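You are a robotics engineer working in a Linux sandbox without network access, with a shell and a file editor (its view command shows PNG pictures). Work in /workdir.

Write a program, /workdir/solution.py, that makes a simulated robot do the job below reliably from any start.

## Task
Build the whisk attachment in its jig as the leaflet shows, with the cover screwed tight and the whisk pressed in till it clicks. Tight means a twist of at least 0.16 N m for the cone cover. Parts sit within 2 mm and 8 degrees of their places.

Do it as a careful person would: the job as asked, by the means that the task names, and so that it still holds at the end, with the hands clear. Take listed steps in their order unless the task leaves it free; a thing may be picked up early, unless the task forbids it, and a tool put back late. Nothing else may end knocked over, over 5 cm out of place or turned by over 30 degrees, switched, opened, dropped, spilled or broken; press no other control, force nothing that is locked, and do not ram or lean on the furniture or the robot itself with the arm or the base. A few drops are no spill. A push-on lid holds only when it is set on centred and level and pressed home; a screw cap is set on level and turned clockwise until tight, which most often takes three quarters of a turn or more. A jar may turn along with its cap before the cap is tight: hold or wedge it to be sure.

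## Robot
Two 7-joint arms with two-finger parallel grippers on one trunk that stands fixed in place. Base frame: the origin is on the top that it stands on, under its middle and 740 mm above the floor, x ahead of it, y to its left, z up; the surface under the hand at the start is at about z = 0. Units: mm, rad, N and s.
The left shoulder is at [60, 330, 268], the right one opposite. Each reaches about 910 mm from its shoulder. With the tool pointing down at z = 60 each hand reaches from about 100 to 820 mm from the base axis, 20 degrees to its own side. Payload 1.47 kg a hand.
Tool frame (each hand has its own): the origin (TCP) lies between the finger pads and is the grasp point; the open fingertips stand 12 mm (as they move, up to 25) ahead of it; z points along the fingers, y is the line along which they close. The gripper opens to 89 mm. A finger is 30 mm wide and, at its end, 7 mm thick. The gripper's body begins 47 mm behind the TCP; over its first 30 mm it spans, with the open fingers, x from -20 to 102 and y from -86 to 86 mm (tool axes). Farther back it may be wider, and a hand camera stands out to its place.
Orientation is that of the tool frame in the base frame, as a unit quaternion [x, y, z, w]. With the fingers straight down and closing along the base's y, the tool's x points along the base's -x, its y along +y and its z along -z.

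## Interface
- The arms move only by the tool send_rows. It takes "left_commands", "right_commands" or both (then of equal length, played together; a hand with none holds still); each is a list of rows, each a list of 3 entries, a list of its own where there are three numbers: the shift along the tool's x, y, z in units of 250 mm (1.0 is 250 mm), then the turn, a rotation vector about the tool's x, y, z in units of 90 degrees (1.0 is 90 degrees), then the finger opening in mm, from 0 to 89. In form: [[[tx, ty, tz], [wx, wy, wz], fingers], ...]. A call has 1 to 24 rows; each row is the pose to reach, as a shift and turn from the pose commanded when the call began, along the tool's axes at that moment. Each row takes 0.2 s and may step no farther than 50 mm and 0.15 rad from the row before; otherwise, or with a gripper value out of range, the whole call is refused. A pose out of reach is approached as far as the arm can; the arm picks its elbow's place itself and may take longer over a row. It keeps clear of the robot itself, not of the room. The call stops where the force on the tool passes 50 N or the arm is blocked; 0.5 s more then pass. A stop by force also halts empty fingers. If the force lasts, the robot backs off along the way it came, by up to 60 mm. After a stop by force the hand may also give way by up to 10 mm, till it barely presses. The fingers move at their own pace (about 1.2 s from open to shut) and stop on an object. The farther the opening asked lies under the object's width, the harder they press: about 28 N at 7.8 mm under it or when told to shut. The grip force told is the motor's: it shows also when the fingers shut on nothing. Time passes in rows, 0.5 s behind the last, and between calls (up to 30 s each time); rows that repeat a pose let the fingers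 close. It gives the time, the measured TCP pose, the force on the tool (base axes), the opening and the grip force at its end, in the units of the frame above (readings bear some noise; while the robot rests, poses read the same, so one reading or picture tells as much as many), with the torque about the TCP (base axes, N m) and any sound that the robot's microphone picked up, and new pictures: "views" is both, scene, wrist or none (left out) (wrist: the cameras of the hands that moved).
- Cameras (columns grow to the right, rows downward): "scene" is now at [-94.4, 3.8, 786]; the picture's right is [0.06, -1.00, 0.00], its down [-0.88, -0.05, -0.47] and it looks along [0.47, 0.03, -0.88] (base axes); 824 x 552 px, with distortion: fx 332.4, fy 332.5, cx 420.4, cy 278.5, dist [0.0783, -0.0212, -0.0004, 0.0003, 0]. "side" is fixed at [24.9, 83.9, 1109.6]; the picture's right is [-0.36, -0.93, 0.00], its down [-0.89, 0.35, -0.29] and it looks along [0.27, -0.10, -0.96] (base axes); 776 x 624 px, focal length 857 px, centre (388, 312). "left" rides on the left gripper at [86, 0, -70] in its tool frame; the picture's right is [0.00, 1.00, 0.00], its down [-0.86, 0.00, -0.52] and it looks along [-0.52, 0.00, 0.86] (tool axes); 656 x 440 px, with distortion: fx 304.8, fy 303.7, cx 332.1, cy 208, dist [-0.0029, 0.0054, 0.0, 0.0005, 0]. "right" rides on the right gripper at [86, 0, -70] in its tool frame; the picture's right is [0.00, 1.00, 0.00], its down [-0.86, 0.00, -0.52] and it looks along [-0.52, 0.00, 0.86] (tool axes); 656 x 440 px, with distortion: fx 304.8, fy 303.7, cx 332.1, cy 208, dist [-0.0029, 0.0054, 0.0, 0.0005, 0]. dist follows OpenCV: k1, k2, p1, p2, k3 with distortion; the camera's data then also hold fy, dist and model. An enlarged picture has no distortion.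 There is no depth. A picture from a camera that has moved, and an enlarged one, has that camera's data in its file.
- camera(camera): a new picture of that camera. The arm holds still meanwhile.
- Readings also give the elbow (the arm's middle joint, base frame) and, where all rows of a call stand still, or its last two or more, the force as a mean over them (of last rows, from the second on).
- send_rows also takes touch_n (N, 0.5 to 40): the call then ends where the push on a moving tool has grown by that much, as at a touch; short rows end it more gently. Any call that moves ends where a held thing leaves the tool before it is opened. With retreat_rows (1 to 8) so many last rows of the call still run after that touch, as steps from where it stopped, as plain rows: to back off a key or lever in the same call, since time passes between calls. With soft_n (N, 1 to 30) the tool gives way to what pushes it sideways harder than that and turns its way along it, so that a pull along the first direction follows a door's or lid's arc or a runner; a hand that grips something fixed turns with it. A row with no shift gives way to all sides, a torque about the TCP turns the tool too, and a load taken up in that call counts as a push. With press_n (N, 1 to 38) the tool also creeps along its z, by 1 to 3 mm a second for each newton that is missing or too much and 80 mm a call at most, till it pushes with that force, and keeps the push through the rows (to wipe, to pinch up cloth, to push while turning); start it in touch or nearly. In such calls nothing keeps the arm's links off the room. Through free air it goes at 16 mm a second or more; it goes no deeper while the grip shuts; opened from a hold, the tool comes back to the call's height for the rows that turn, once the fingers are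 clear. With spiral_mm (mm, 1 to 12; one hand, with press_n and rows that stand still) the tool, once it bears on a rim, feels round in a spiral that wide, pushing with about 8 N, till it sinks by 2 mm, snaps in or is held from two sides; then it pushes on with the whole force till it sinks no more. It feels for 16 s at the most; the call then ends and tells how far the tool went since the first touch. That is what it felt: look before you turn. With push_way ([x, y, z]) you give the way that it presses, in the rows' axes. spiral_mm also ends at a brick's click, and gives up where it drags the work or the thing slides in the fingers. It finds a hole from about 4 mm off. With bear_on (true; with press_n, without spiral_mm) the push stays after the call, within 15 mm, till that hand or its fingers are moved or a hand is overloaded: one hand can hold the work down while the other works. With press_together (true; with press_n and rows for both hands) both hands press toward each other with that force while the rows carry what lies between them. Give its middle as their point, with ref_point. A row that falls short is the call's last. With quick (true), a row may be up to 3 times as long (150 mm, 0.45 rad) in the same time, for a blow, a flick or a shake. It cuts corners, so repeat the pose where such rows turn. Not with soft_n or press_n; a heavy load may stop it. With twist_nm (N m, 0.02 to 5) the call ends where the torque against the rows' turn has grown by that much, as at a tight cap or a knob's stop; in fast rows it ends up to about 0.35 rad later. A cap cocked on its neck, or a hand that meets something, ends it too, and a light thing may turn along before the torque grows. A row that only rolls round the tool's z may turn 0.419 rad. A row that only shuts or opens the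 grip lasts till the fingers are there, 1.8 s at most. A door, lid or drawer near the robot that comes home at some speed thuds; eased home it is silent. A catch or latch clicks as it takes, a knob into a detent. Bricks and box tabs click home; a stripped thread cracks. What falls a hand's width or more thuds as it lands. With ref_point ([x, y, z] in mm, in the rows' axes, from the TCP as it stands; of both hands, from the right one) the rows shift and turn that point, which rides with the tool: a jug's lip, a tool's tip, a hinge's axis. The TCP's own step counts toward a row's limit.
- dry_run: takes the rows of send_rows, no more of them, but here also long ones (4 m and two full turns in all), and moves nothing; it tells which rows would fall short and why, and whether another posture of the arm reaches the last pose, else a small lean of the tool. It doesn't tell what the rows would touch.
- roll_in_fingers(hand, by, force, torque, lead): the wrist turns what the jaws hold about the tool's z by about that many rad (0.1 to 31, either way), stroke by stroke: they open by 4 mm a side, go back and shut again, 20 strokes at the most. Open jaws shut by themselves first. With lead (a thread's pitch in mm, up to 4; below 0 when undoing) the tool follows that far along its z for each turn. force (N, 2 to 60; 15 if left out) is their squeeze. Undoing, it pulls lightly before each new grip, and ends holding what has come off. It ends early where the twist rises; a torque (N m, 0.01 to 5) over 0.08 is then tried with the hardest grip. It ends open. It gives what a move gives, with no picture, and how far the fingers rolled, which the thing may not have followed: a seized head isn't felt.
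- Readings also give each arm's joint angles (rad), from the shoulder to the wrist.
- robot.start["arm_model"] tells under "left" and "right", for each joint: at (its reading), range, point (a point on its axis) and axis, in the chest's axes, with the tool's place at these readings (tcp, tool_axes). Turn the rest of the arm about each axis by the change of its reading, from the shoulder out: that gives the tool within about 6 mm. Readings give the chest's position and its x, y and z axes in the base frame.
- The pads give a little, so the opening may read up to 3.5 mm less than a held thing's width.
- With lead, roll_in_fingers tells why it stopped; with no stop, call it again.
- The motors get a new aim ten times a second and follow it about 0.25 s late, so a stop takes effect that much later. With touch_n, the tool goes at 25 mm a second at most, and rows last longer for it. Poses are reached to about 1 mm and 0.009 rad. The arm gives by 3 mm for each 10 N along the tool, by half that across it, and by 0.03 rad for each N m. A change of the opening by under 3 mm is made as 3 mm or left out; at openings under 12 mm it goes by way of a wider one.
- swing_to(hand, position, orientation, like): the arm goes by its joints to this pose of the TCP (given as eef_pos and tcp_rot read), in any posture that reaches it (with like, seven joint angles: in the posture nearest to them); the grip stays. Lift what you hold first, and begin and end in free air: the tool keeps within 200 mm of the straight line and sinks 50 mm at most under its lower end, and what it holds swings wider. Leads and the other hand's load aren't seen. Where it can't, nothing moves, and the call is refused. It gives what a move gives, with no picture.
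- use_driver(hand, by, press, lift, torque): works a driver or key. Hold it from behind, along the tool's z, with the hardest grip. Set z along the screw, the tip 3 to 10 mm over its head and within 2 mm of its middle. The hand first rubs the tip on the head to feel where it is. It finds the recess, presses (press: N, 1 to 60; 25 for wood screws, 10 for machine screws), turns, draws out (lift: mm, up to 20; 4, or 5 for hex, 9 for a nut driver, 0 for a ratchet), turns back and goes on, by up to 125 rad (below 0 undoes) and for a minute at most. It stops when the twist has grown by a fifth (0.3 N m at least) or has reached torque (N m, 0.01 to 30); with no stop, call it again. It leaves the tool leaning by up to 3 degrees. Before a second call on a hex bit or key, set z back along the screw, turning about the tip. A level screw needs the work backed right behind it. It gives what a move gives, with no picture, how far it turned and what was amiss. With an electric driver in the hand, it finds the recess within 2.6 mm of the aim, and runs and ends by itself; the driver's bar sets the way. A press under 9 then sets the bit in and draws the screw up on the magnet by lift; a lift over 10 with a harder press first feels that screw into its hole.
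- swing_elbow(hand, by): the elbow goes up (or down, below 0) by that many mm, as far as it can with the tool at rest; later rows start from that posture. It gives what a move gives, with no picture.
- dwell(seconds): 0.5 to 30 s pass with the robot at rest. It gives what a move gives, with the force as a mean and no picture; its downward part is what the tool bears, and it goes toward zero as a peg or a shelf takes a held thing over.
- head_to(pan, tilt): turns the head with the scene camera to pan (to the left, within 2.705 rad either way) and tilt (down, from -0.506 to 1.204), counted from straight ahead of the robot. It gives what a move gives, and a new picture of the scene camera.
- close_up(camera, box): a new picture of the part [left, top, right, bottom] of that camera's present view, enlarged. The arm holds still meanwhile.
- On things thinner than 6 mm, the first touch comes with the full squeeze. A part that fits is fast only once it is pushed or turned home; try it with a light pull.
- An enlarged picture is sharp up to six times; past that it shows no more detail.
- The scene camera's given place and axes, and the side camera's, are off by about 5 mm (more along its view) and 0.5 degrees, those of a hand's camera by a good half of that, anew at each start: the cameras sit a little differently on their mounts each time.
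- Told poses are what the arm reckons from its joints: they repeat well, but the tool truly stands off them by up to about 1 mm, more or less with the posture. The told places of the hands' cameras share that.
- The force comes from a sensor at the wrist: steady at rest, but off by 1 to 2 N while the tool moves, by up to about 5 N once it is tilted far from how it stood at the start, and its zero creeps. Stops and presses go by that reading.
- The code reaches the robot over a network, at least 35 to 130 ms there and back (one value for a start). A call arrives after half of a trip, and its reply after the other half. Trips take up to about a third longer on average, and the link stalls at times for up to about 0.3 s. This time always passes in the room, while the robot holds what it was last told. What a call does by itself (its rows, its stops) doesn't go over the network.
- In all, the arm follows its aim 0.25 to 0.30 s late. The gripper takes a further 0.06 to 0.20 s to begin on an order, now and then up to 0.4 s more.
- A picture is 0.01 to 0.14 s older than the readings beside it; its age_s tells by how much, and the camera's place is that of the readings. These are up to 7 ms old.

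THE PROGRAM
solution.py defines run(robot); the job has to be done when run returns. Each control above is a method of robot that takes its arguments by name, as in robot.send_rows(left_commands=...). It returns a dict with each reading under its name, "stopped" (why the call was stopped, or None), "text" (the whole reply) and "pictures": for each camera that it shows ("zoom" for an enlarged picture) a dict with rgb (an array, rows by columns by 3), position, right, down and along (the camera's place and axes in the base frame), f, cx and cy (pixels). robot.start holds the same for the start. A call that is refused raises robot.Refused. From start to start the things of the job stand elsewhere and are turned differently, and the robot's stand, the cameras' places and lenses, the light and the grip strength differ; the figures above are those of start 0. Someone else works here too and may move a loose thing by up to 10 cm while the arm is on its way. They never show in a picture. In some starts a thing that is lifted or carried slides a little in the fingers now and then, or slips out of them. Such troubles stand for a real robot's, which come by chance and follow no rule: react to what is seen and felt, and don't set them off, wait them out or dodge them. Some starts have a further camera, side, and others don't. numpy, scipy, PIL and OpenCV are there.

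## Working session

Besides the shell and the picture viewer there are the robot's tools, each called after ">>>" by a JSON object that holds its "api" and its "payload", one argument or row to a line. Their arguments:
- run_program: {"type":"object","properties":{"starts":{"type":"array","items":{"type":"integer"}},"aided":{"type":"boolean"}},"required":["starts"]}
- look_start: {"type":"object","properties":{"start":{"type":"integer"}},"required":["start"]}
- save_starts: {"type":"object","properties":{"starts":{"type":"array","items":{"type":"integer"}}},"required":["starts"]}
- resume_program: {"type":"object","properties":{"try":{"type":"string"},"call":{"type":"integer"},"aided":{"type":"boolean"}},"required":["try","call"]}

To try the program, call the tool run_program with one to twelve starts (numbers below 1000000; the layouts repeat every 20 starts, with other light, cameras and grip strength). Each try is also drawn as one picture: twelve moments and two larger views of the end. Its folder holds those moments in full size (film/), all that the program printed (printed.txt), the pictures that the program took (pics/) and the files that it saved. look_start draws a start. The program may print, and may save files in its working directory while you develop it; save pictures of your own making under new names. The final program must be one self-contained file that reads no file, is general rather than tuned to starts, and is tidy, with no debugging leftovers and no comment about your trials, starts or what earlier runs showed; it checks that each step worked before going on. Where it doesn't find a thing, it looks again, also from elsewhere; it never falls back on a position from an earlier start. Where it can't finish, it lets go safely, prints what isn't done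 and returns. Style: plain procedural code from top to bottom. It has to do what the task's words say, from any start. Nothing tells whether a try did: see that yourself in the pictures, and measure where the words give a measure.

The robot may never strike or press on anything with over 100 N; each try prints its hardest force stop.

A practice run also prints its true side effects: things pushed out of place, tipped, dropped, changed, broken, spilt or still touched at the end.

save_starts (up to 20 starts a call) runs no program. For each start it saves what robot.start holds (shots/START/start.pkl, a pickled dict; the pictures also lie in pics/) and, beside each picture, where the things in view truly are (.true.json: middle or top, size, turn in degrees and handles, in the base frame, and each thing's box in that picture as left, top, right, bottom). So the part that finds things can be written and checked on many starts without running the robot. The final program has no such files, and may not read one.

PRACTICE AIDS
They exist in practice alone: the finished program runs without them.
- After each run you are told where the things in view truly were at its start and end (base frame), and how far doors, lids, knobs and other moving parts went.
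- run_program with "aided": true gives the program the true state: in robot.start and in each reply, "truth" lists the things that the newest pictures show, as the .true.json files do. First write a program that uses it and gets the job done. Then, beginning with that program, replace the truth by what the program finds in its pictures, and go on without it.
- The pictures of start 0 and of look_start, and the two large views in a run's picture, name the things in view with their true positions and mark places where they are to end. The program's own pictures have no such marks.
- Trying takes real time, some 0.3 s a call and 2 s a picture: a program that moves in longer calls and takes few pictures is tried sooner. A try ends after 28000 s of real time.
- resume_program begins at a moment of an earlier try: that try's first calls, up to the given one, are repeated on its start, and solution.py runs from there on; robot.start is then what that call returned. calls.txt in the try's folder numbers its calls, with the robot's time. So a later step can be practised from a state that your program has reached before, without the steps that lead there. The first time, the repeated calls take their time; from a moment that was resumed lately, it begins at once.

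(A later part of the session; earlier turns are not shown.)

```bash
cd /workdir; cat dev/src/50_find.py
```

```text
# ---------------------------------------------------------------- finding things

MAP_CORNER = np.array([-40.0, -700.0])
PROPPED = QUARTER - 0.33


def wide_view(robot, camera, whole, focal):
    """One large, sharp picture of what the camera faces, joined from six enlarged ones."""
    axes = np.stack([whole["right"], whole["down"], whole["along"]], 1)
    lens = np.array([[focal, 0, 1100], [0, focal, 500], [0, 0, 1.0]])
    canvas = np.zeros((1000, 2200, 3), np.uint8)
    for middle in [(x, y) for x in (0, -756, 756) for y in (-249, 249)]:
        corners = [whole["cx"], whole["cy"]] + whole["f"] / focal * (middle + np.outer([-1, 1], [406, 273]))
        box = np.clip(corners, 0, whole["rgb"].shape[1::-1]).ravel().tolist()
        tile = robot.close_up(camera=camera, box=box)["pictures"]["zoom"]
        rays = np.linalg.inv([[tile["f"], 0, tile["cx"] - 0.5], [0, tile["f"], tile["cy"] - 0.5], [0, 0, 1]])
        warp = lens @ axes.T @ np.stack([tile["right"], tile["down"], tile["along"]], 1) @ rays
        piece = cv2.warpPerspective(tile["rgb"], warp, canvas.shape[1::-1], borderMode=cv2.BORDER_REPLICATE)
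        inside = cv2.warpPerspective(np.ones(tile["rgb"].shape[:2], np.uint8), warp, canvas.shape[1::-1]) > 0
        shared = inside & (canvas.min(2) > 30) & (canvas.max(2) < 170)
        gain = np.median(canvas[shared] / (piece[shared] + 0.1), 0) if shared.sum() > 500 else 1
        fresh = inside & (canvas.max(2) == 0)
        canvas[fresh] = np.clip(piece[fresh] * gain, 1, 255)
    return make_view(dict(whole, rgb=canvas, f=focal, fy=focal, cx=1100.5, cy=500.5))


def bench_map(view):
    """The picture laid flat on the bench, a millimetre to the pixel, as the log of each colour over the bench's,
    and where it shows anything.  Rows count x and columns y from MAP_CORNER."""
    x, y = np.mgrid[:840, :1400] + MAP_CORNER[:, None, None]
    pixels = project(view, np.dstack([x, y, np.full(x.shape, 3.0)]))
    shown = within(view, pixels)
    flat = np.log(sample(cv2.blur(view["rgb"], (2, 2)), pixels + 0.5).astype(np.float32) + 6)
    view["bench"] = np.median(flat[shown & (x > 80) & (x < 560) & (np.abs(y) < 420)], 0)
    return (flat - view["bench"]) * shown[..., None], np.uint8(shown)


def map_cells(points):
    return np.int32(np.round(np.asarray(points)[:, :2] - MAP_CORNER))[:, ::-1]


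def disc_kernel(size):
    return cv2.getStructuringElement(cv2.MORPH_ELLIPSE, (size, size))


def quartered(image):
    return cv2.resize(image, None, fx=0.25, fy=0.25, interpolation=cv2.INTER_AREA)


def whiteness(flat):
    return np.clip((flat.mean(2) - 0.22) / 0.15, 0, 1) * (np.ptp(flat, axis=2) < 0.3)


def best_rectangle(mask, depth, width):
    """(score, level pose) of the rectangle that the mask fills most while it leaves the band round it empty."""
    small, found = quartered(mask), []
    x, y = 4.0 * np.mgrid[-30:31, -30:31]
    for turn in np.radians(np.r_[-87:91:3]):
        beyond = np.maximum(np.abs(x * np.cos(turn) + y * np.sin(turn)) - depth / 2,
                            np.abs(y * np.cos(turn) - x * np.sin(turn)) - width / 2)
        inner, band = beyond < 0, (beyond >= 0) & (beyond < 20)
        scores = cv2.filter2D(small, -1, inner / inner.sum() - band / band.sum(), borderType=cv2.BORDER_CONSTANT)
        _, score, _, (column, row) = cv2.minMaxLoc(scores)
        found.append((score, (np.r_[MAP_CORNER + 4 * np.array([row, column]) + 1.5, 0], spin(turn))))
    return max(found, key=first)


def cover_up(mask, view, pose, depth, width, height):
    """Blanks the place in the map that a box standing at the pose takes up."""
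    corners = np.array([(x * depth / 2, y * width / 2, z) for x in (-1, 1) for y in (-1, 1) for z in (0, height)])
    corners = on_plane(view, project(view, corners @ pose[1].T + np.r_[pose[0][:2], 0]), 3)
    cv2.fillConvexPoly(mask, cv2.convexHull(map_cells(corners)), 0)


def fit_top(view, name, pose, height):
    """Lays the top of the jig's plate or of the whisk holder on the picture, from its pose in the map."""
    middle = on_plane(view, project(view, pose[0] + 3 * UP), height)
    tries = [match(view, name, (middle, pose[1] @ spin(turn)), 12) for turn in np.linspace(-0.07, 0.07, 7)]
    return fit(view, name, max(tries, key=first)[1])


def find_jig(view):
    """The jig is a white plate with a blue ring."""
    flat, _ = bench_map(view)
    blue = np.clip((flat[..., 2] - flat[..., 0] - 0.4) / 0.2, 0, 1)
    near_blue = cv2.dilate(cv2.blur(blue, (9, 9)), np.ones((91, 91)))
    _, pose = best_rectangle(np.maximum(whiteness(flat), blue) * near_blue, 99, 125)
    pose, share = fit_top(view, "jig", pose, PLATE_TOP)
    if share < 0.4:
        raise Trouble("the jig isn't in sight")
    return pose


def leaflet_discs(view, outline):
    """The leaflet leans back from its foot, the side of its outline that faces the camera most, to the bench's wall."""
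    corners = cv2.approxPolyDP(cv2.convexHull(outline), 12, True)[:, 0, ::-1] + MAP_CORNER
    sides = []
    for a, b in zip(corners, np.roll(corners, 1, 0)):
        inward = (b - a)[::-1] * [1, -1]
        inward = inward * np.sign(inward @ (corners.mean(0) - a))
        sides.append((inward @ (a - view["eye"][:2]), (a + b) / 2, bearing_of(inward)))
    _, foot, turn = max(sides, key=first)
    depth, aside = ((outline[:, 0, ::-1] + MAP_CORNER - foot) @ spin(turn)[:2, :2]).T
    middle = (aside[depth < 18].min() + aside[depth < 18].max()) / 2
    blocks = np.array([(x, middle + y, 9, min(2 * x + 12, 270))
                       for x in range(2, 200, 12) for y in np.linspace(-206, 206, 36)]
                      + [(300, middle + y, 120, 100) for y in range(-780, 781, 60)])
    return np.c_[blocks[:, :2] @ spin(turn)[:2, :2].T + foot, blocks[:, 2:]]


def find_furniture(view, jig):
    """The discs that stand for the jig, the whisk holder and the leaflet; the map; where in it parts may show."""
    flat, free = bench_map(view)
    white, blocks = whiteness(flat), [jig_discs(jig)]
    cover_up(free, view, jig, 101, 129, PLATE_TOP)
    cover_up(free, view, jig, 62, 62, stack_top())
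    cover_up(free, view, (np.array([34, 0, 0]), np.eye(3)), 148, 72, 0)
    cover_up(free, view, (np.zeros(3), np.eye(3)), 90, 120, 0)
    score, holder = best_rectangle(white * free, 68, 132)
    if score > 0.6:
        holder, _ = fit_top(view, "holder", holder, HOLDER_TOP)
        blocks.append(slab(holder, 64, 134, HOLDER_TOP + 1))
        cover_up(free, view, holder, 66, 136, HOLDER_TOP)
    solid = cv2.morphologyEx(np.uint8(white * free > 0.5), cv2.MORPH_CLOSE, np.ones((7, 7)))
    cv2.drawContours(solid, cv2.findContours(solid, cv2.RETR_EXTERNAL, cv2.CHAIN_APPROX_SIMPLE)[0], -1, 1, -1)
    solid = cv2.morphologyEx(solid, cv2.MORPH_OPEN, disc_kernel(31))
    for outline in cv2.findContours(solid, cv2.RETR_EXTERNAL, cv2.CHAIN_APPROX_SIMPLE)[0]:
        if cv2.contourArea(outline) > 20000:
            cv2.drawContours(free, [outline], -1, 0, -1)
            cv2.drawContours(free, [outline], -1, 0, 9)
            if outline[:, 0, 1].max() + MAP_CORNER[0] > 500:
                blocks.append(leaflet_discs(view, outline))
    return np.vstack(blocks), flat, free


def blots(flat, free):
    """(middle, half its extent) of each patch of the map that stands out from the bench.  Thin shadows and broad
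    areas don't count, and long patches come in pieces."""
    ground = np.uint8(np.clip(quartered(flat * free[..., None]) * 100 + 128, 0, 255))
    odd = flat - cv2.resize(cv2.medianBlur(ground, 31), flat.shape[1::-1]) / 100 + 1.28
    dark = cv2.morphologyEx(np.uint8(odd.mean(2) < -0.27) * free, cv2.MORPH_OPEN, disc_kernel(5))
    vivid = np.uint8((odd.mean(2) > 0.27) | (np.ptp(odd, axis=2) > 0.25)) * free
    odd = cv2.morphologyEx(dark | cv2.morphologyEx(vivid, cv2.MORPH_OPEN, np.ones((2, 2))), cv2.MORPH_CLOSE, disc_kernel(7))
    odd = cv2.morphologyEx(odd, cv2.MORPH_TOPHAT, np.ones((111, 111)))
    count, labels, stats, _ = cv2.connectedComponentsWithStats(odd)
    pieces = [np.float32(np.argwhere(labels[top:top + height, left:left + width] == label) + [top, left] + MAP_CORNER)
              for label, (left, top, width, height, area) in enumerate(stats) if label and area > 40]
    found = []
    while pieces:
        points = pieces.pop()
        middle, half = cv2.minEnclosingCircle(points)
        if half > 52:
            beyond = (points - middle) @ np.linalg.svd(points - middle, full_matrices=False)[2][0] > 0
            pieces += [points[beyond], points[~beyond]]
        elif len(points) > 40 and middle[0] > 15 and np.linalg.norm(middle) < 800:
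            found.append((np.r_[middle, 3], half))
    return found


def merit_of(view, name, pose):
    """About 1 where the part truly is: by its edges, by its colour and, from afar, by the plain bench round it."""
    part, edges = PARTS[name], seen_edges(view, name, pose)
    size = pixels_per_mm(view, pose[0])
    if len(edges) < 25 or not within(view, project(view, middle_of(name, pose)), 0.7 * part["radius"] * size):
        return -1.0
    pixels = edge_normals(view, edges, pose)[0]
    hull = cv2.convexHull(np.int32(np.round(pixels)))
    left, top = np.maximum(hull.min((0, 1)) - int(5 * size), 0)
    right, bottom = hull.max((0, 1)) + int(5 * size)
    shades = np.log(view["rgb"][top:bottom, left:right] + 6.0) - view["bench"]
    shades = np.dstack([shades.mean(2), shades[..., 0] - shades[..., 1], shades[..., 2] - shades[..., 1]])
    outside = cv2.fillConvexPoly(np.ones(shades.shape[:2], np.uint8), hull - [left, top], 0)
    outside = cv2.distanceTransform(outside, cv2.DIST_L2, 3) / size
    inner, band = shades[outside == 0], shades[(outside > 2) & (outside < 4.5)]
    colour = np.r_[np.percentile(inner[:, 0], 75), inner[:, 1:].mean(0)]
    spread = np.r_[0.3, 0.03 + 0.15 * np.abs(part["colour"][1:]).max() * np.ones(2)]
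    agreed, ways = agreement(view, name, pose)
    weights = (1 + ways @ np.array(hoop((0, 0), 1, 0))[:, :2].T) ** 2
    weakest = (agreed @ weights / (weights.sum(0) + 12)).min()
    shown = len(edges) / len(seen_edges(dict(view, solids=[], fingers=[]), name, pose))
    merit = min(agreed.mean(), weakest + 0.15) / part["usual"][not upright(pose)] * min(1, shown + 0.4)
    if "fingers" not in view:
        crowded = np.sum((band[:, 0] > 0.35) | (np.abs(band[:, 1:]).max(1) > 0.25)) / max(len(band), 1)
        merit = min(merit, 1.1) - 0.8 * crowded
    usual = np.array(part["colour"])
    if lying(pose):
        usual[1:] *= np.clip(colour[1:] @ usual[1:] / (usual[1:] @ usual[1:]), 0.35, 1.5)
    return merit - 0.03 * np.sum(((colour - usual) / spread) ** 2)


def rest_match(view, name, spot, radius, angles, fineness=3.0):
    """(score, pose, angles) of the part resting near the spot at these angles: turn, slant and twist about its axis."""
    position, rotation = resting(name, spot, angles[0], angles[1])
    return *match(view, name, (position, rotation @ spin(angles[2])), radius, fineness), np.array(angles)


def search(view, name, spot, radius, slant):
    """(merit, pose): where within radius mm of the spot the part agrees best with the picture at about this slant."""
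    period = TURN / PARTS[name]["folds"] if PARTS[name]["folds"] else 0
    twists, changes, tries = np.unique(np.arange(6) * period / 6), [], []
    starts = [[(0, slant, twist) for twist in twists]]
    if abs(slant) != QUARTER:
        turns = np.arange(0, np.pi, TURN / (8 if slant > 1 else 24))
        starts = [[(half + turn, slant, twist) for turn in turns for twist in twists[::3]] for half in (0, np.pi)]
        changes = np.diag([0.13 / np.cos(slant), 0.08, period / 4])[:2 + bool(period)]
    for group in starts:
        _, pose, angles = max((rest_match(view, name, spot, radius, angles, 1.6 if len(changes) else 3)
                               for angles in group), key=first)
        for size, change in itertools.product((1, 1, 0.5, 0.25), changes):
            middle = np.r_[middle_of(name, pose)[:2], spot[2]]
            _, pose, angles = max((rest_match(view, name, middle, 3, angles + k * size * change, 1.6 / size ** 0.5)
                                   for k in (0, -1, 1)), key=first)
        if merit_of(view, name, pose) > 0.1:
            pose, _ = locate(view, name, pose, 2)
        tries.append((merit_of(view, name, pose), pose))
    return max(tries, key=first)


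def another_gear(view, name, pose):
    """Whether a small gear at this pose would show just where a known one does, which looks the same from above."""
    others = state["fitted"] + [thing for thing in state["loose"] if thing["name"] != name]
    top = along(pose, PARTS[name]["height"])
    return PARTS[name]["folds"] == 12 and any(
        np.linalg.norm(project(view, along(thing["pose"], PARTS[thing["name"]]["height"])) - project(view, top))
        < 7 * pixels_per_mm(view, top) for thing in others if PARTS[thing["name"]]["folds"] == 12)


def search_closely(view, name, spots, radius):
    """(merit, pose) of the part near one of the spots in a hand's picture, be it standing, propped up or fallen."""
    view["bench"] = np.log(np.median(view["rgb"][:len(view["rgb"]) * 2 // 3:4, ::4], (0, 1)) + 6)
    tries = []
    for slants in ([QUARTER], [PROPPED] + PARTS[name]["slants"]):
        tries += [search(view, name, spot, radius, slant) for spot in spots for slant in slants]
        tries = [(-1.0 if another_gear(view, name, pose) else merit, pose) for merit, pose in tries]
        if max(tries, key=first)[0] > 0.9 and all(spot[2] == 0 for spot in spots):
            return max(tries, key=first)
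    for merit, pose in sorted(tries, key=first)[-3:]:
        for reach in (2.5, 1.5) if merit > 0 else ():
            pose, _ = fit(view, name, pose, rise=4, lean=0.1, reach=reach)
        if not another_gear(view, name, pose):
            tries.append((merit_of(view, name, pose) - 0.03, pose))
    return max(tries, key=first)


def lying_whisk(spot, turn, twist, blocks):
    """The pose of the whisk with its middle over spot, its balloon on the bench and its ferrule on what lies there."""
    steps, way = np.arange(0, 46, 3.0), spin(turn)[:2, 0]
    under = np.where(gaps(spot[:2] + np.outer(steps - 79.5, way), blocks) < -1, blocks[:, 3], 0).max(1)
    slant = np.min((21.5 - np.minimum(under, 17) - np.where(steps < 10, 2.5, 7)) / (125 - steps))
    position, rotation = resting("whisk", spot, turn, slant)
    return np.r_[position[:2], 21.5 - 125 * slant], rotation @ spin(twist)


def search_whisk(view, spot, turn, blocks):
    """(merit, pose) of the whisk that lies roughly with its middle over spot and its balloon that way."""
    for radius, turns, twists in ((18, np.linspace(-0.16, 0.16, 9), 3), (7, np.linspace(-0.03, 0.03, 5), 7)):
        score, pose = max((match(view, "whisk", lying_whisk(spot, turn + more, twist, blocks), radius, 1.6)
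                           for more in turns for twist in np.arange(twists) * TURN / 8 / twists), key=first)
        spot, turn = middle_of("whisk", pose), bearing_of(pose[1][:, 2])
    return score / PARTS["whisk"]["usual"], pose


def whisk_hints(view, flat, free):
    """(middle, turn) for the places of the map where most fine edges run as the whisk's wires would."""
    shown = cv2.circle(cv2.dilate(free, np.ones((41, 41))), map_cells([state["jig"][0]])[0].tolist(), 95, 1, -1)
    field = edge_field(dict(image=cv2.GaussianBlur(flat * 80, (0, 0), 0.7)), 1)[0] * shown[..., None]
    field = cv2.GaussianBlur(quartered(field), (0, 0), 0.7)
    edges, turns, scores = part_edges("whisk", np.array([-900.0, 0, 80]), True), np.arange(36) * TURN / 36, []
    for turn in turns:
        rows, columns = (spin(turn)[:2, :2] @ [edges[:, 2] - 79.5, edges[:, 1]] / 4 + 23.5).astype(int)
        kernel = np.zeros((47, 47, 2), np.float32)
        np.add.at(kernel, (rows, columns), doubled((spin(turn)[:2, :2] @ [edges[:, 5], edges[:, 4]]).T * [1, -1]))
        scores.append(sum(cv2.filter2D(field[..., k], -1, kernel[..., k], borderType=cv2.BORDER_CONSTANT)
                          for k in (0, 1)))
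    scores, hints = np.array(scores), []
    for _ in range(8):
        k, row, column = np.unravel_index(scores.argmax(), scores.shape)
        middle = np.r_[MAP_CORNER + 4 * np.array([row, column]) + 1.5, 3]
        ferrule, balloon = (on_plane(view, project(view, middle + way * spin(turns[k])[:, 0]), z)
                            for way, z in ((-45, 10), (45, 22)))
        hints.append(((ferrule + balloon) / 2, bearing_of(balloon - ferrule)))
        scores[np.arange(k - 3, k + 4) % 36, max(row - 12, 0):row + 13, max(column - 12, 0):column + 13] = 0
    return hints


def loose_ones(name):
    return [thing for thing in state["loose"] if thing["name"] == name]


def missing_parts():
    names = ORDER[len(state["fitted"]):]
    for thing in state["loose"]:
        names.remove(thing["name"])
    return names


def vacant(own):
    """Whether these discs keep off the robot, the leaflet, the wall, the jig's middle and the loose things.
    The whisk's wires may pass over them."""
    blocks = [discs(thing["name"], thing["pose"]) for thing in state["loose"] if thing["name"] != "whisk"]
    blocks += [[[*along(thing["pose"], height)[:2], 1, 0] for height in range(10, 46, 5)]
               for thing in state["loose"] if thing["name"] == "whisk"]
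    blocks += [tall_furniture(), [*state["jig"][0][:2], 30, 0]]
    return apart(own, np.vstack(blocks)) > -3 and trunk_room(own) > -7


def doubt(name, spot, radius):
    """What speaks against a place where the part was looked for in vain."""
    return 0.35 * sum(other == name and np.linalg.norm((place - spot)[:2]) < radius
                      for other, place in state["looked in vain"])


def unclaimed(view, free):
    """The free part of the map without the places where the known loose things show."""
    free = free.copy()
    for thing in state["loose"]:
        (position, rotation), edges = thing["pose"], seen_edges(view, thing["name"], thing["pose"])
        edges = edges[edges[:, 2] < 55]
        if len(edges):
            hull = cv2.convexHull(map_cells(on_plane(view, project(view, edges[:, :3] @ rotation.T + position), 3)))
            cv2.drawContours(cv2.fillConvexPoly(free, hull, 0), [hull], -1, 0, 5)
    return free


def note_parts(view, flat, free):
    """Adds the missing parts that the picture shows to the loose things: first standing ones, then fallen ones."""
    for spot, turn in whisk_hints(view, flat, free) if "whisk" in missing_parts() else []:
        merit, pose = search_whisk(view, spot, turn, obstacles())
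        if merit > 0.8:
            state["loose"].append(dict(name="whisk", pose=pose))
            break
    tries = []
    for fallen, least in ((False, 0.75), (True, 0.5)):
        spots = [(spot, half) for spot, half in blots(flat, unclaimed(view, free))
                 if half > 36 or vacant(np.array([[*spot[:2], 5, 0]]))]
        for name in sorted(set(missing_parts()) - {"whisk"}):
            part = PARTS[name]
            for spot, half in spots:
                middle = on_plane(view, project(view, spot), part["height"] / 2) * [1, 1, 0]
                for slant in ([PROPPED] + part["slants"] if fallen else [QUARTER]) * (half > 0.55 * part["radius"]):
                    merit, pose = search(view, name, middle, max(half - part["radius"], 0) + 8, slant)
                    tries.append((merit - doubt(name, middle, half + 15), name, pose))
        for merit, name, pose in sorted(tries, key=lambda found: -found[0] - PARTS[found[1]]["radius"] / 100):
            if merit > least and name in missing_parts() and vacant(discs(name, pose) * [1, 1, 0.4 if lying(pose) else 1, 1]):
                state["loose"].append(dict(name=name, pose=pose))


def calibrate(robot, hand, jig):
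    """Looks at the jig from several sides to learn how the hand's camera sits.  Gives the jig as this hand has it."""
    views, poses = [], []
    nearest = azimuth(hand, jig[0]) + SIDE[hand] * np.radians(25)
    for turn, back, height in ((0, 10, 170), (0, 30, 105), (1.1, 30, 105), (2.2, 30, 105)):
        yaw = nearest + SIDE[hand] * turn
        travel(robot, hand, np.r_[jig[0] + spin(yaw) @ [back, 0, height], yaw, 0], OPEN, rest=3)
        views.append(hand_view(robot, hand, jig[0], 78))
        pose, share = locate(views[-1], "jig", jig, 25 if not poses else 10, rise=5)
        pose, share = fit(views[-1], "jig", pose, rise=5, lean=0.01, reach=4)
        if share < 0.4:
            raise Trouble("the jig isn't where it was seen")
        poses.append(pose)
        jig = (np.r_[pose[0][:2], PLATE_TOP], spin(heading(pose[1])))
    start = unknown = np.r_[np.zeros(6), jig[0][:2], heading(jig[1])]
    marks = []
    for view, pose in zip(views, poses):
        edges = seen_edges(view, "jig", pose)
        marks.append((view, edges[:, :3]) + snap(view, edges, pose, 2))

    def misses(trial):
        return np.concatenate([
            weight * ((project(remounted(view, trial[:6]), points @ spin(trial[8]).T + [*trial[6:8], PLATE_TOP])
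                       - found) * normals).sum(1) for view, points, found, normals, weight in marks])

    for soft in (8, 4, 2, 1, 1):
        unknown = solve(misses, start, [3, 3, 3, 0.003, 0.003, 0.003, 20, 20, 0.2], unknown, soft)
    state[hand]["mount"] = state[hand]["mount"] + unknown[:6]
    return np.r_[unknown[6:8], PLATE_TOP], spin(unknown[8])


def look_closely(robot, name, centre):
    """Looks from two sides for a part that may have fallen on something near centre.  Says whether it was found."""
    hand, blocks, tries = nearer_hand(centre), obstacles(), [(0.0, None)]
    park(robot, OTHER[hand])
    for yaw in easy_yaw(hand, centre) + SIDE[hand] * np.array([0, 1.7]):
        pose = lifted_clear(hand, np.r_[(centre + spin(yaw) @ [50, 0, 0])[:2], 150, yaw, 0], OPEN, 30)
        if arm_room(hand, pose) < 20 or max(tries, key=first)[0] > 0.9:
            continue
        travel(robot, hand, pose, OPEN, rest=3)
        for quarter in itertools.product((-37, 37), (-37, 37), [0]):
            middle = np.r_[centre[:2], 15] + quarter
            view = hand_view(robot, hand, middle, 50 + PARTS[name]["radius"])
            view["solids"] = [(thing["name"], thing["pose"]) for thing in state["fitted"]
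                              if thing["name"] in ("cup", "cover")]
            spots = [floor_at(middle + shift, blocks) for shift in itertools.product((-25, 0, 25), (-25, 0, 25), [0])]
            merit, found = search_closely(view, name, [spot * [1, 1, spot[2] < 70] for spot in spots], 17)
            tries.append((merit - doubt(name, middle_of(name, found), 20), found))
    merit, found = max(tries, key=first)
    if merit > 0.6:
        state["loose"].append(dict(name=name, pose=found))
    return merit > 0.6


def look_around(robot, name):
    """Looks for a part with the hands' cameras where the head's can't see: by the mast, the arms and the jig.
    Says whether it was found."""
    jig = state["jig"][0]
    for x, y, yaw in ((230, 60, 3.3), (jig[0] + 40, 170, 1.2), (300, 470, 3.0), (jig[0] - 40, 400, 0.6)):
        for hand, side in SIDE.items():
            park(robot, OTHER[hand])
            pose = lifted_clear(hand, np.array([x, side * y, 250, side * yaw, 0]), OPEN, 30)
            pose[3] = side * np.clip(yaw, side * azimuth(hand, pose) + 0.3, 9)
            travel(robot, hand, pose, OPEN, rest=3)
            view = wide_view(robot, hand, robot.camera(camera=hand)["pictures"][hand], 1100)
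            view = remounted(view, state[hand]["mount"])
            note_parts(view, *bench_map(view))
            if loose_ones(name):
                return True
    return False


def survey(robot):
    """Looks over the bench and notes where everything is.  The first time it also measures the jig with both hands."""
    for hand in SIDE:
        park(robot, hand, FOLDED)
    pan = state["pan"]
    view = wide_view(robot, "scene", robot.head_to(pan=pan, tilt=1.09)["pictures"]["scene"], 1400)
    for hand in SIDE:
        park(robot, hand, READY)
    if state["jig"] is None:
        state["pan"] = 0.2 - 0.4 * (pan > 0)
        seen = find_jig(view)
        state["furniture"] = find_furniture(view, seen)[0]
        for hand in SIDE:
            park(robot, OTHER[hand])
            state[hand]["jig"] = calibrate(robot, hand, seen)
        state.update(jig=state["right"]["jig"], head_error=state["right"]["jig"][0] - seen[0], pan=pan)
    view["eye"] = view["eye"] + state["head_error"] * [1, 1, 0]
    state["furniture"], flat, free = find_furniture(view, state["jig"])
    plain = cv2.medianBlur(free * np.uint8((np.abs(flat.mean(2)) < 0.4) & (np.ptp(flat, axis=2) < 0.2)), 5)
    state.update(loose=[], plain=cv2.distanceTransform(plain, cv2.DIST_L2, 3))
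    note_parts(view, flat, free)
    state.update(surveyed=True, untouched=True)
```

```bash
cd /workdir; sed -n 1,300p dev/src/60_steps.py
```

```text
# ---------------------------------------------------------------- taking things and putting them down

STEEPEST_LEAN = 1.2


def held_pose(hand):
    """Where the held part is now."""
    (position, axes), (offset, rotation) = measured_frame(hand), state[hand]["held"]["pose"]
    return position + axes @ offset, axes @ rotation


def note_held(hand, name, pose):
    position, axes = measured_frame(hand)
    state[hand]["held"] = dict(name=name, pose=((pose[0] - position) @ axes, axes.T @ pose[1]),
                               width=reading(hand, "width"))
    state["last had"][name] = position


def carrying(hand, position, yaw, lean):
    """The hand's pose that brings the middle of the held part's underside to position."""
    pose = np.array([0, 0, 0, yaw, lean])
    return np.r_[position - tool_axes(pose) @ state[hand]["held"]["pose"][0], yaw, lean]


def upright_lean(hand):
    """The lean at which the held part stands upright.  One that is held by its ends counts as taken from its far end."""
    axis = state[hand]["held"]["pose"][1][:, 2]
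    return np.arctan2(axis[0], -axis[2]) if abs(axis[1]) < 0.7 else -QUARTER


def sideways_yaws(hand, point):
    """Yaws at which the wrist stays high while the fingers lean far over."""
    return azimuth(hand, point) + SIDE[hand] * np.radians([115, 95, 75, 135])


def whisk_yaws(hand):
    """The yaws at which this hand has room to hold the whisk upright over the jig."""
    spot = state["jig"][0]
    poses = [np.r_[spot + spin(yaw) @ [20, 0, 100], yaw, 1.45] for yaw in sideways_yaws(hand, spot)]
    return [pose[3] for pose in poses
            if arm_room(hand, pose) > 20 and clearance(hand_points(pose, 40), state["furniture"]) > 20]


def holds_on(thing):
    """The ways to have the thing between the fingers, each with its price.  A hold gives a height on the thing and
    its width there, how far that point lies from the middle of the fingertips' end (edge: along the tool's x; depth:
    behind it), the fingers' turn from closing across the thing, their lean, and how far they may stay short (play).
    A fallen thing is best taken at the fingers' far edge, so that it can be set on its foot."""
    part, holds = PARTS[thing["name"]], []
    leans = {0: 0, -0.2: 60, -0.4: 65, 0.4: 70, -0.7: 75, 0.7: 80, 0.95: 90, STEEPEST_LEAN: 95}
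    if upright(thing["pose"]):
        edges = [(lean, np.clip(-30 * lean, -13, 10), price) for lean, price in leans.items()]
        return [dict(height=part["hold"], width=part["width"], edge=edge, depth=0, turn=0, lean=lean, play=2.5,
                     price=price) for lean, edge, price in edges + [(-0.5, -9, 100), (-0.7, -9, 110)]]
    for rank, (height, width) in enumerate(part["waists"]):
        holds.append(dict(height=height, width=width, turn=0, price=40 * rank ** 2, play=min(6, width / 5),
                          edge=min(height, 11) - 15, depth=min(7, 2 + width / 5)))
    if thing["name"] == "whisk":
        holds = [dict(hold, depth=4 + hold["width"] / 5, play=hold["play"] + 2) for hold in holds]
    else:
        leans = {-0.45: 0, -0.3: 20, -0.15: 40, 0: 60, 0.4: 150, 0.8: 200}
        if abs(thing["pose"][1][2, 2]) < 0.25:
            holds.append(dict(holds[0], height=part["height"] / 2, width=part["height"], edge=-10, turn=QUARTER,
                              price=260))
    return [dict(hold, lean=lean, price=hold["price"] + price) for hold in holds for lean, price in leans.items()]


def grasp_pose(thing, hold, yaw, blocks):
    """Where the hand takes the thing, and how far it had to keep over that for the bench and what lies low on it."""
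    pose, point = np.array([0, 0, 0, yaw, hold["lean"]]), along(thing["pose"], hold["height"])
    pose[:3] = point - tool_axes(pose) @ [hold["edge"], 0, tip_reach(hold["width"]) - hold["depth"]]
    points = np.vstack([hand_points(pose, hold["width"] + more) for more in (0, 14)])
    lift = max(0, lift_needed(points, blocks[blocks[:, 3] < point[2] + 1], 1) + 1.4)
    return raised(pose, lift), lift


def grasp_choices(thing):
    """The ways to take the thing, the best first."""
    axis, middle, choices = thing["pose"][1][:, 2], middle_of(thing["name"], thing["pose"]), []
    blocks = obstacles(but=thing)
    blocks = blocks[gaps(middle[None], blocks)[0] < 290]
    for hand in SIDE:
        toll = (np.linalg.norm(middle[:2] - SHOULDER[hand]) / 10
                + 150 * (thing["name"] == "whisk" and not whisk_yaws(hand)))
        for hold in holds_on(thing):
            if askew(thing["pose"]):
                yaws = wrist_yaws(hand, middle, bearing_of(-axis) + hold["turn"], TURN / 2)
            else:
                yaws = wrist_yaws(hand, middle, azimuth(nearer_hand(middle), middle), TURN / 20)
            for yaw in yaws:
                pose, lift = grasp_pose(thing, hold, yaw, blocks)
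                room, backwards = arm_room(hand, pose), lying(thing["pose"]) and spin(yaw)[:, 0] @ axis > 0.5
                if room < 0 or lift > hold["play"]:
                    continue
                cost = (toll + hold["price"] + 200 * backwards + max(0, 40 - room) + 8 * max(0, 10 - room)
                        + 4 * abs(yaw - easy_yaw(hand, state["jig"][0])))
                for opening, more in ((hold["width"] + 14, 0), (hold["width"] + 7, 10)):
                    gap = min(clearance(hand_points(pose, wide), blocks) for wide in (opening, hold["width"]))
                    choices.append(dict(cost=cost + more + 4 * max(0, 10 - gap) + 500 * (gap < 1.5), gap=gap, hand=hand,
                                        pose=pose, opening=opening, hold=hold))
    return sorted(choices, key=lambda choice: choice["cost"])


def best_grasp(robot, thing):
    """The best way to take the thing that the robot says it can reach, if there is one."""
    refusals = sum(len(state[hand]["out of reach"]) for hand in SIDE)
    for choice in grasp_choices(thing):
        if sum(len(state[hand]["out of reach"]) for hand in SIDE) > refusals + 25:
            break
        park(robot, OTHER[choice["hand"]])
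        if in_reach(robot, choice["hand"], choice["pose"], choice["opening"]):
            return choice
    return None


def choose_grasp(robot, thing):
    """How to take the thing.  Where no way seems open, it is first measured from where an arm has room."""
    spot = middle_of(thing["name"], thing["pose"])
    choice, hand = best_grasp(robot, thing), nearer_hand(spot)
    if choice is None:
        poses = [lifted_clear(hand, np.r_[(spot + spin(yaw) @ [back, 0, 0])[:2], 150, yaw, 0], OPEN, 30)
                 for back in (50, -50, -140) for yaw in wrist_yaws(hand, spot, 0, TURN / 12)]
        park(robot, OTHER[hand])
        travel(robot, hand, max(poses, key=lambda pose: min(arm_room(hand, pose), 25) - pose[2] / 10), OPEN, rest=3)
        inspect(robot, hand, thing)
        choice = best_grasp(robot, thing)
    if choice is None:
        state["looked in vain"].append((thing["name"], spot))
        raise Trouble(f"no hand reaches the {thing['name']}")
    return choice["hand"], choice["pose"], choice["opening"], choice["hold"]


def part_view(robot, hand, name, pose, margin):
    """A picture from the hand of the place where a part should be, with the fitted parts that may hide it."""
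    part = PARTS[name]
    span = min(part["height"], 90)
    view = hand_view(robot, hand, along(pose, span / 2), part["radius"] + 0.3 * span + margin)
    view["solids"] = [(thing["name"], thing["pose"]) for thing in state["fitted"] if thing["pose"] is not pose
                      and np.linalg.norm(thing["pose"][0][:2] - pose[0][:2]) < 80]
    return view


def inspect(robot, hand, thing):
    """Measures the loose thing from close by, standing or not."""
    name, spot = thing["name"], middle_of(thing["name"], thing["pose"])
    view = part_view(robot, hand, name, thing["pose"], 14)
    if name == "whisk":
        merit, pose = search_whisk(view, spot, bearing_of(thing["pose"][1][:, 2]), obstacles(but=thing))
        pose, _ = fit(view, name, pose, rise=1, lean=0.01)
    else:
        floor = spot[2] - middle_of(name, resting(name, 0 * spot, 0, QUARTER - tilt(thing["pose"][1])))[2]
        merit, pose = search_closely(view, name, [np.r_[spot[:2], floor * (floor > 3)]], 14)
    if merit < 0.5:
        state["looked in vain"].append((name, spot))
        raise Trouble(f"the {name} isn't where it was seen")
    thing["pose"] = pose


def grip(robot, hand, name, found, height, width):
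    """Shuts the fingers on the part, which they draw into their middle."""
    send(robot, hand, still(width - PARTS[name]["squeeze"] if "squeeze" in PARTS[name] else SHUT))
    if not width - 4 < reading(hand, "width") < width + 8:
        let_go(robot, hand)
        raise Trouble(f"the fingers didn't shut on the {name}")
    position, axes = measured_frame(hand)
    note_held(hand, name, (found[0] + axes[:, 1] * ((position - along(found, height)) @ axes[:, 1]), found[1]))


def let_go(robot, hand):
    """Opens the fingers a little and lifts them off."""
    state[hand]["held"] = None
    send(robot, hand, still(min(reading(hand, "width") + 4.5, OPEN)))
    move(robot, hand, [raised(here(hand), 8)], step=8)
    send(robot, hand, still(min(reading(hand, "width") + 5, OPEN), 1))


def take(robot, thing):
    """Takes the loose thing, after a look from close by.  Gives the hand that holds it."""
    name = thing["name"]
    for _ in range(3):
        hand, pose, opening, hold = choose_grasp(robot, thing)
        top, before = discs(name, thing["pose"])[:, 3].max(), thing["pose"][1][:, 2]
        hover = raised(pose, top + 24 - hand_points(pose, opening)[:, 2].min())
        travel(robot, hand, lifted_clear(hand, hover, opening, 10), opening)
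        inspect(robot, hand, thing)
        axis, blocks = thing["pose"][1][:, 2], obstacles(but=thing)
        turn = askew(thing["pose"]) * wrap(bearing_of(-axis) + hold["turn"] - pose[3], TURN / 2)
        pose, lift = grasp_pose(thing, hold, pose[3] + turn, blocks)
        if (axis @ before > 0.93 and abs(turn) < 0.4 and lift < hold["play"] + 1
                and clearance(hand_points(pose, opening), blocks) > 0):
            break
    else:
        raise Trouble(f"the fingers have no room at the {name}")
    near = raised(pose, min(top, pose[2] + 10) + 5 - hand_points(pose, opening)[:, 2].min())
    near = lifted_clear(hand, near, opening, 3)
    stopped = (move(robot, hand, [np.r_[pose[:2], here(hand)[2] - 8, pose[3:]], near], step=20)
               or move(robot, hand, [pose], step=5, touch_n=4))
    if stopped and here(hand)[2] > pose[2] + 2:
        raise Trouble(f"the fingers met something on the way to the {name}")
    grip(robot, hand, name, thing["pose"], hold["height"], hold["width"])
    state.update(loose=[other for other in state["loose"] if other is not thing], untouched=False)
    return hand


def check_held(robot, hand):
    """Measures how the part sits in the fingers, where it may have slid or tipped."""
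    name, guess = state[hand]["held"]["name"], held_pose(hand)
    part, across = PARTS[name], measured_frame(hand)[1][:, 1]
    view = dict(part_view(robot, hand, name, guess, 7), solids=[])
    squeeze = ("squeeze" in part) * (1 - (reading(hand, "width") + 0.35) / part["width"])
    squash = np.eye(3) - squeeze * np.outer(across, across)
    rise, tries = {"seal": 0.01, "whisk": 0.6}.get(name, 2), []
    for tip in (0, -0.2, 0.2, -0.45, 0.45):
        position, rotation = nudged(guess, np.r_[0, 0, 0, tip * across], min(part["height"] / 2, 26))
        pose, share = locate(view, name, (position, squash @ rotation), 8 if tries else 4, rise, 0.03)
        tries.append((share, pose))
        if share > (0.55 if name == "whisk" else 0.68):
            break
    share, (position, rotation) = max(tries, key=first)
    if share < 0.45:
        raise Trouble(f"the {name} isn't to be seen in the fingers")
    u, _, v = np.linalg.svd(np.linalg.inv(squash) @ rotation)
    note_held(hand, name, (position, u @ v))
    if name == "whisk":
        offset, rotation = state[hand]["held"]["pose"]
        level = Rotation.align_vectors([rotation[:, 2] * [1, 0, 1]], [rotation[:, 2]])[0].as_matrix()
        state[hand]["held"]["pose"] = (offset * [1, 0, 1], level @ rotation)


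def free_place(robot, hand):
    """The hand's pose for setting the held part down near by, clear of all else and as upright as can be.
    The whisk stays lying; what was taken from its far end is turned round."""
    held, blocks, jig = state[hand]["held"], obstacles(), state["jig"][0]
    width, lean = reading(hand, "width"), upright_lean(hand)
    backwards = -2.2 < lean < -0.8
    if held["name"] == "whisk":
        lean -= np.sign(lean) * (QUARTER - 0.125)
    else:
        lean = 0 if backwards else min(lean + TURN * (lean < -0.8), STEEPEST_LEAN)
    wanted = SHOULDER[OTHER[hand]] if held["name"] == "whisk" and not whisk_yaws(hand) else here(hand)[:2]
    spots = [np.array([x, y, 0.0]) for x in range(160, 580, 25) for y in range(-475, 500, 25)]
    spots.sort(key=lambda spot: np.linalg.norm(spot[:2] - wanted) + 0.5 * np.linalg.norm(spot - jig)
               - 2 * gaps(spot[None], tall_furniture()).min(initial=170))
    for margin, room in ((40, 75), (22, 40)):
        for spot in spots:
            for yaw in sideways_yaws(hand, spot)[1:3] + SIDE[hand] * np.pi * backwards:
                pose = carrying(hand, spot, yaw, lean)
                rotation = tool_axes(pose) @ held["pose"][1]
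                own = discs(held["name"], (spot, rotation))
                columns, rows = np.clip(map_cells(own), 0, [1399, 839]).T
                if (state["plain"][rows, columns] - own[:, 2]).min() < 8 or apart(own, blocks) < margin:
                    continue
                pose = raised(pose, -hand_points(pose, width, held)[:, 2].min())
                if (min(arm_room(hand, pose), arm_room(hand, np.r_[spot[:2], 40, yaw, 0])) > room
                        and trunk_room(hand_points(pose, width, held)) > margin
                        and clearance(hand_points(pose, width + 10), blocks) > margin / 2
                        and in_reach(robot, hand, pose, state[hand]["opening"])):
                    return pose
    raise Trouble(f"there is no room to put the {held['name']} down")


def put_down(robot, hand):
    """Sets the held part down on a free piece of the bench."""
    name = state[hand]["held"]["name"]
    move(robot, hand, [lifted_clear(hand, here(hand), reading(hand, "width"), 6)], step=6)
    goal = free_place(robot, hand)
    travel(robot, hand, raised(goal, 14))
    fingertips = hand_points(goal, reading(hand, "width"))[:, 2].min()
    move(robot, hand, [raised(goal, -3 - fingertips)], step=2.5, touch_n=3)
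    pose = held_pose(hand)
    spot, turn = middle_of(name, pose), bearing_of(pose[1][:, 2])
    let_go(robot, hand)
    if name == "whisk":
        pose = lying_whisk(spot, turn, 0, obstacles())
    else:
        pose = resting(name, spot * [1, 1, 0], turn, QUARTER if pose[1][2, 2] > 0.6 else 0)
    state["loose"].append(dict(name=name, pose=pose))


# ---------------------------------------------------------------- fitting the parts

THREAD_LEAD = 3.0
TIGHT = 0.23


def note_fitted(name, pose):
    state["fitted"].append(dict(name=name, pose=pose))
    state["last had"].pop(name, None)


def last_fitted(name):
    return [thing for thing in state["fitted"] if thing["name"] == name][-1]


def mates(name):
    """The fitted parts that a part's place is told from."""
    names = {"cup": [], "bush": ["cup"], "sun pinion": ["bush"], "carrier": ["bush"],
             "planet": ["sun pinion", "carrier"], "ring gear": ["planet"], "spindle": ["planet"]}.get(name, ["spindle"])
```

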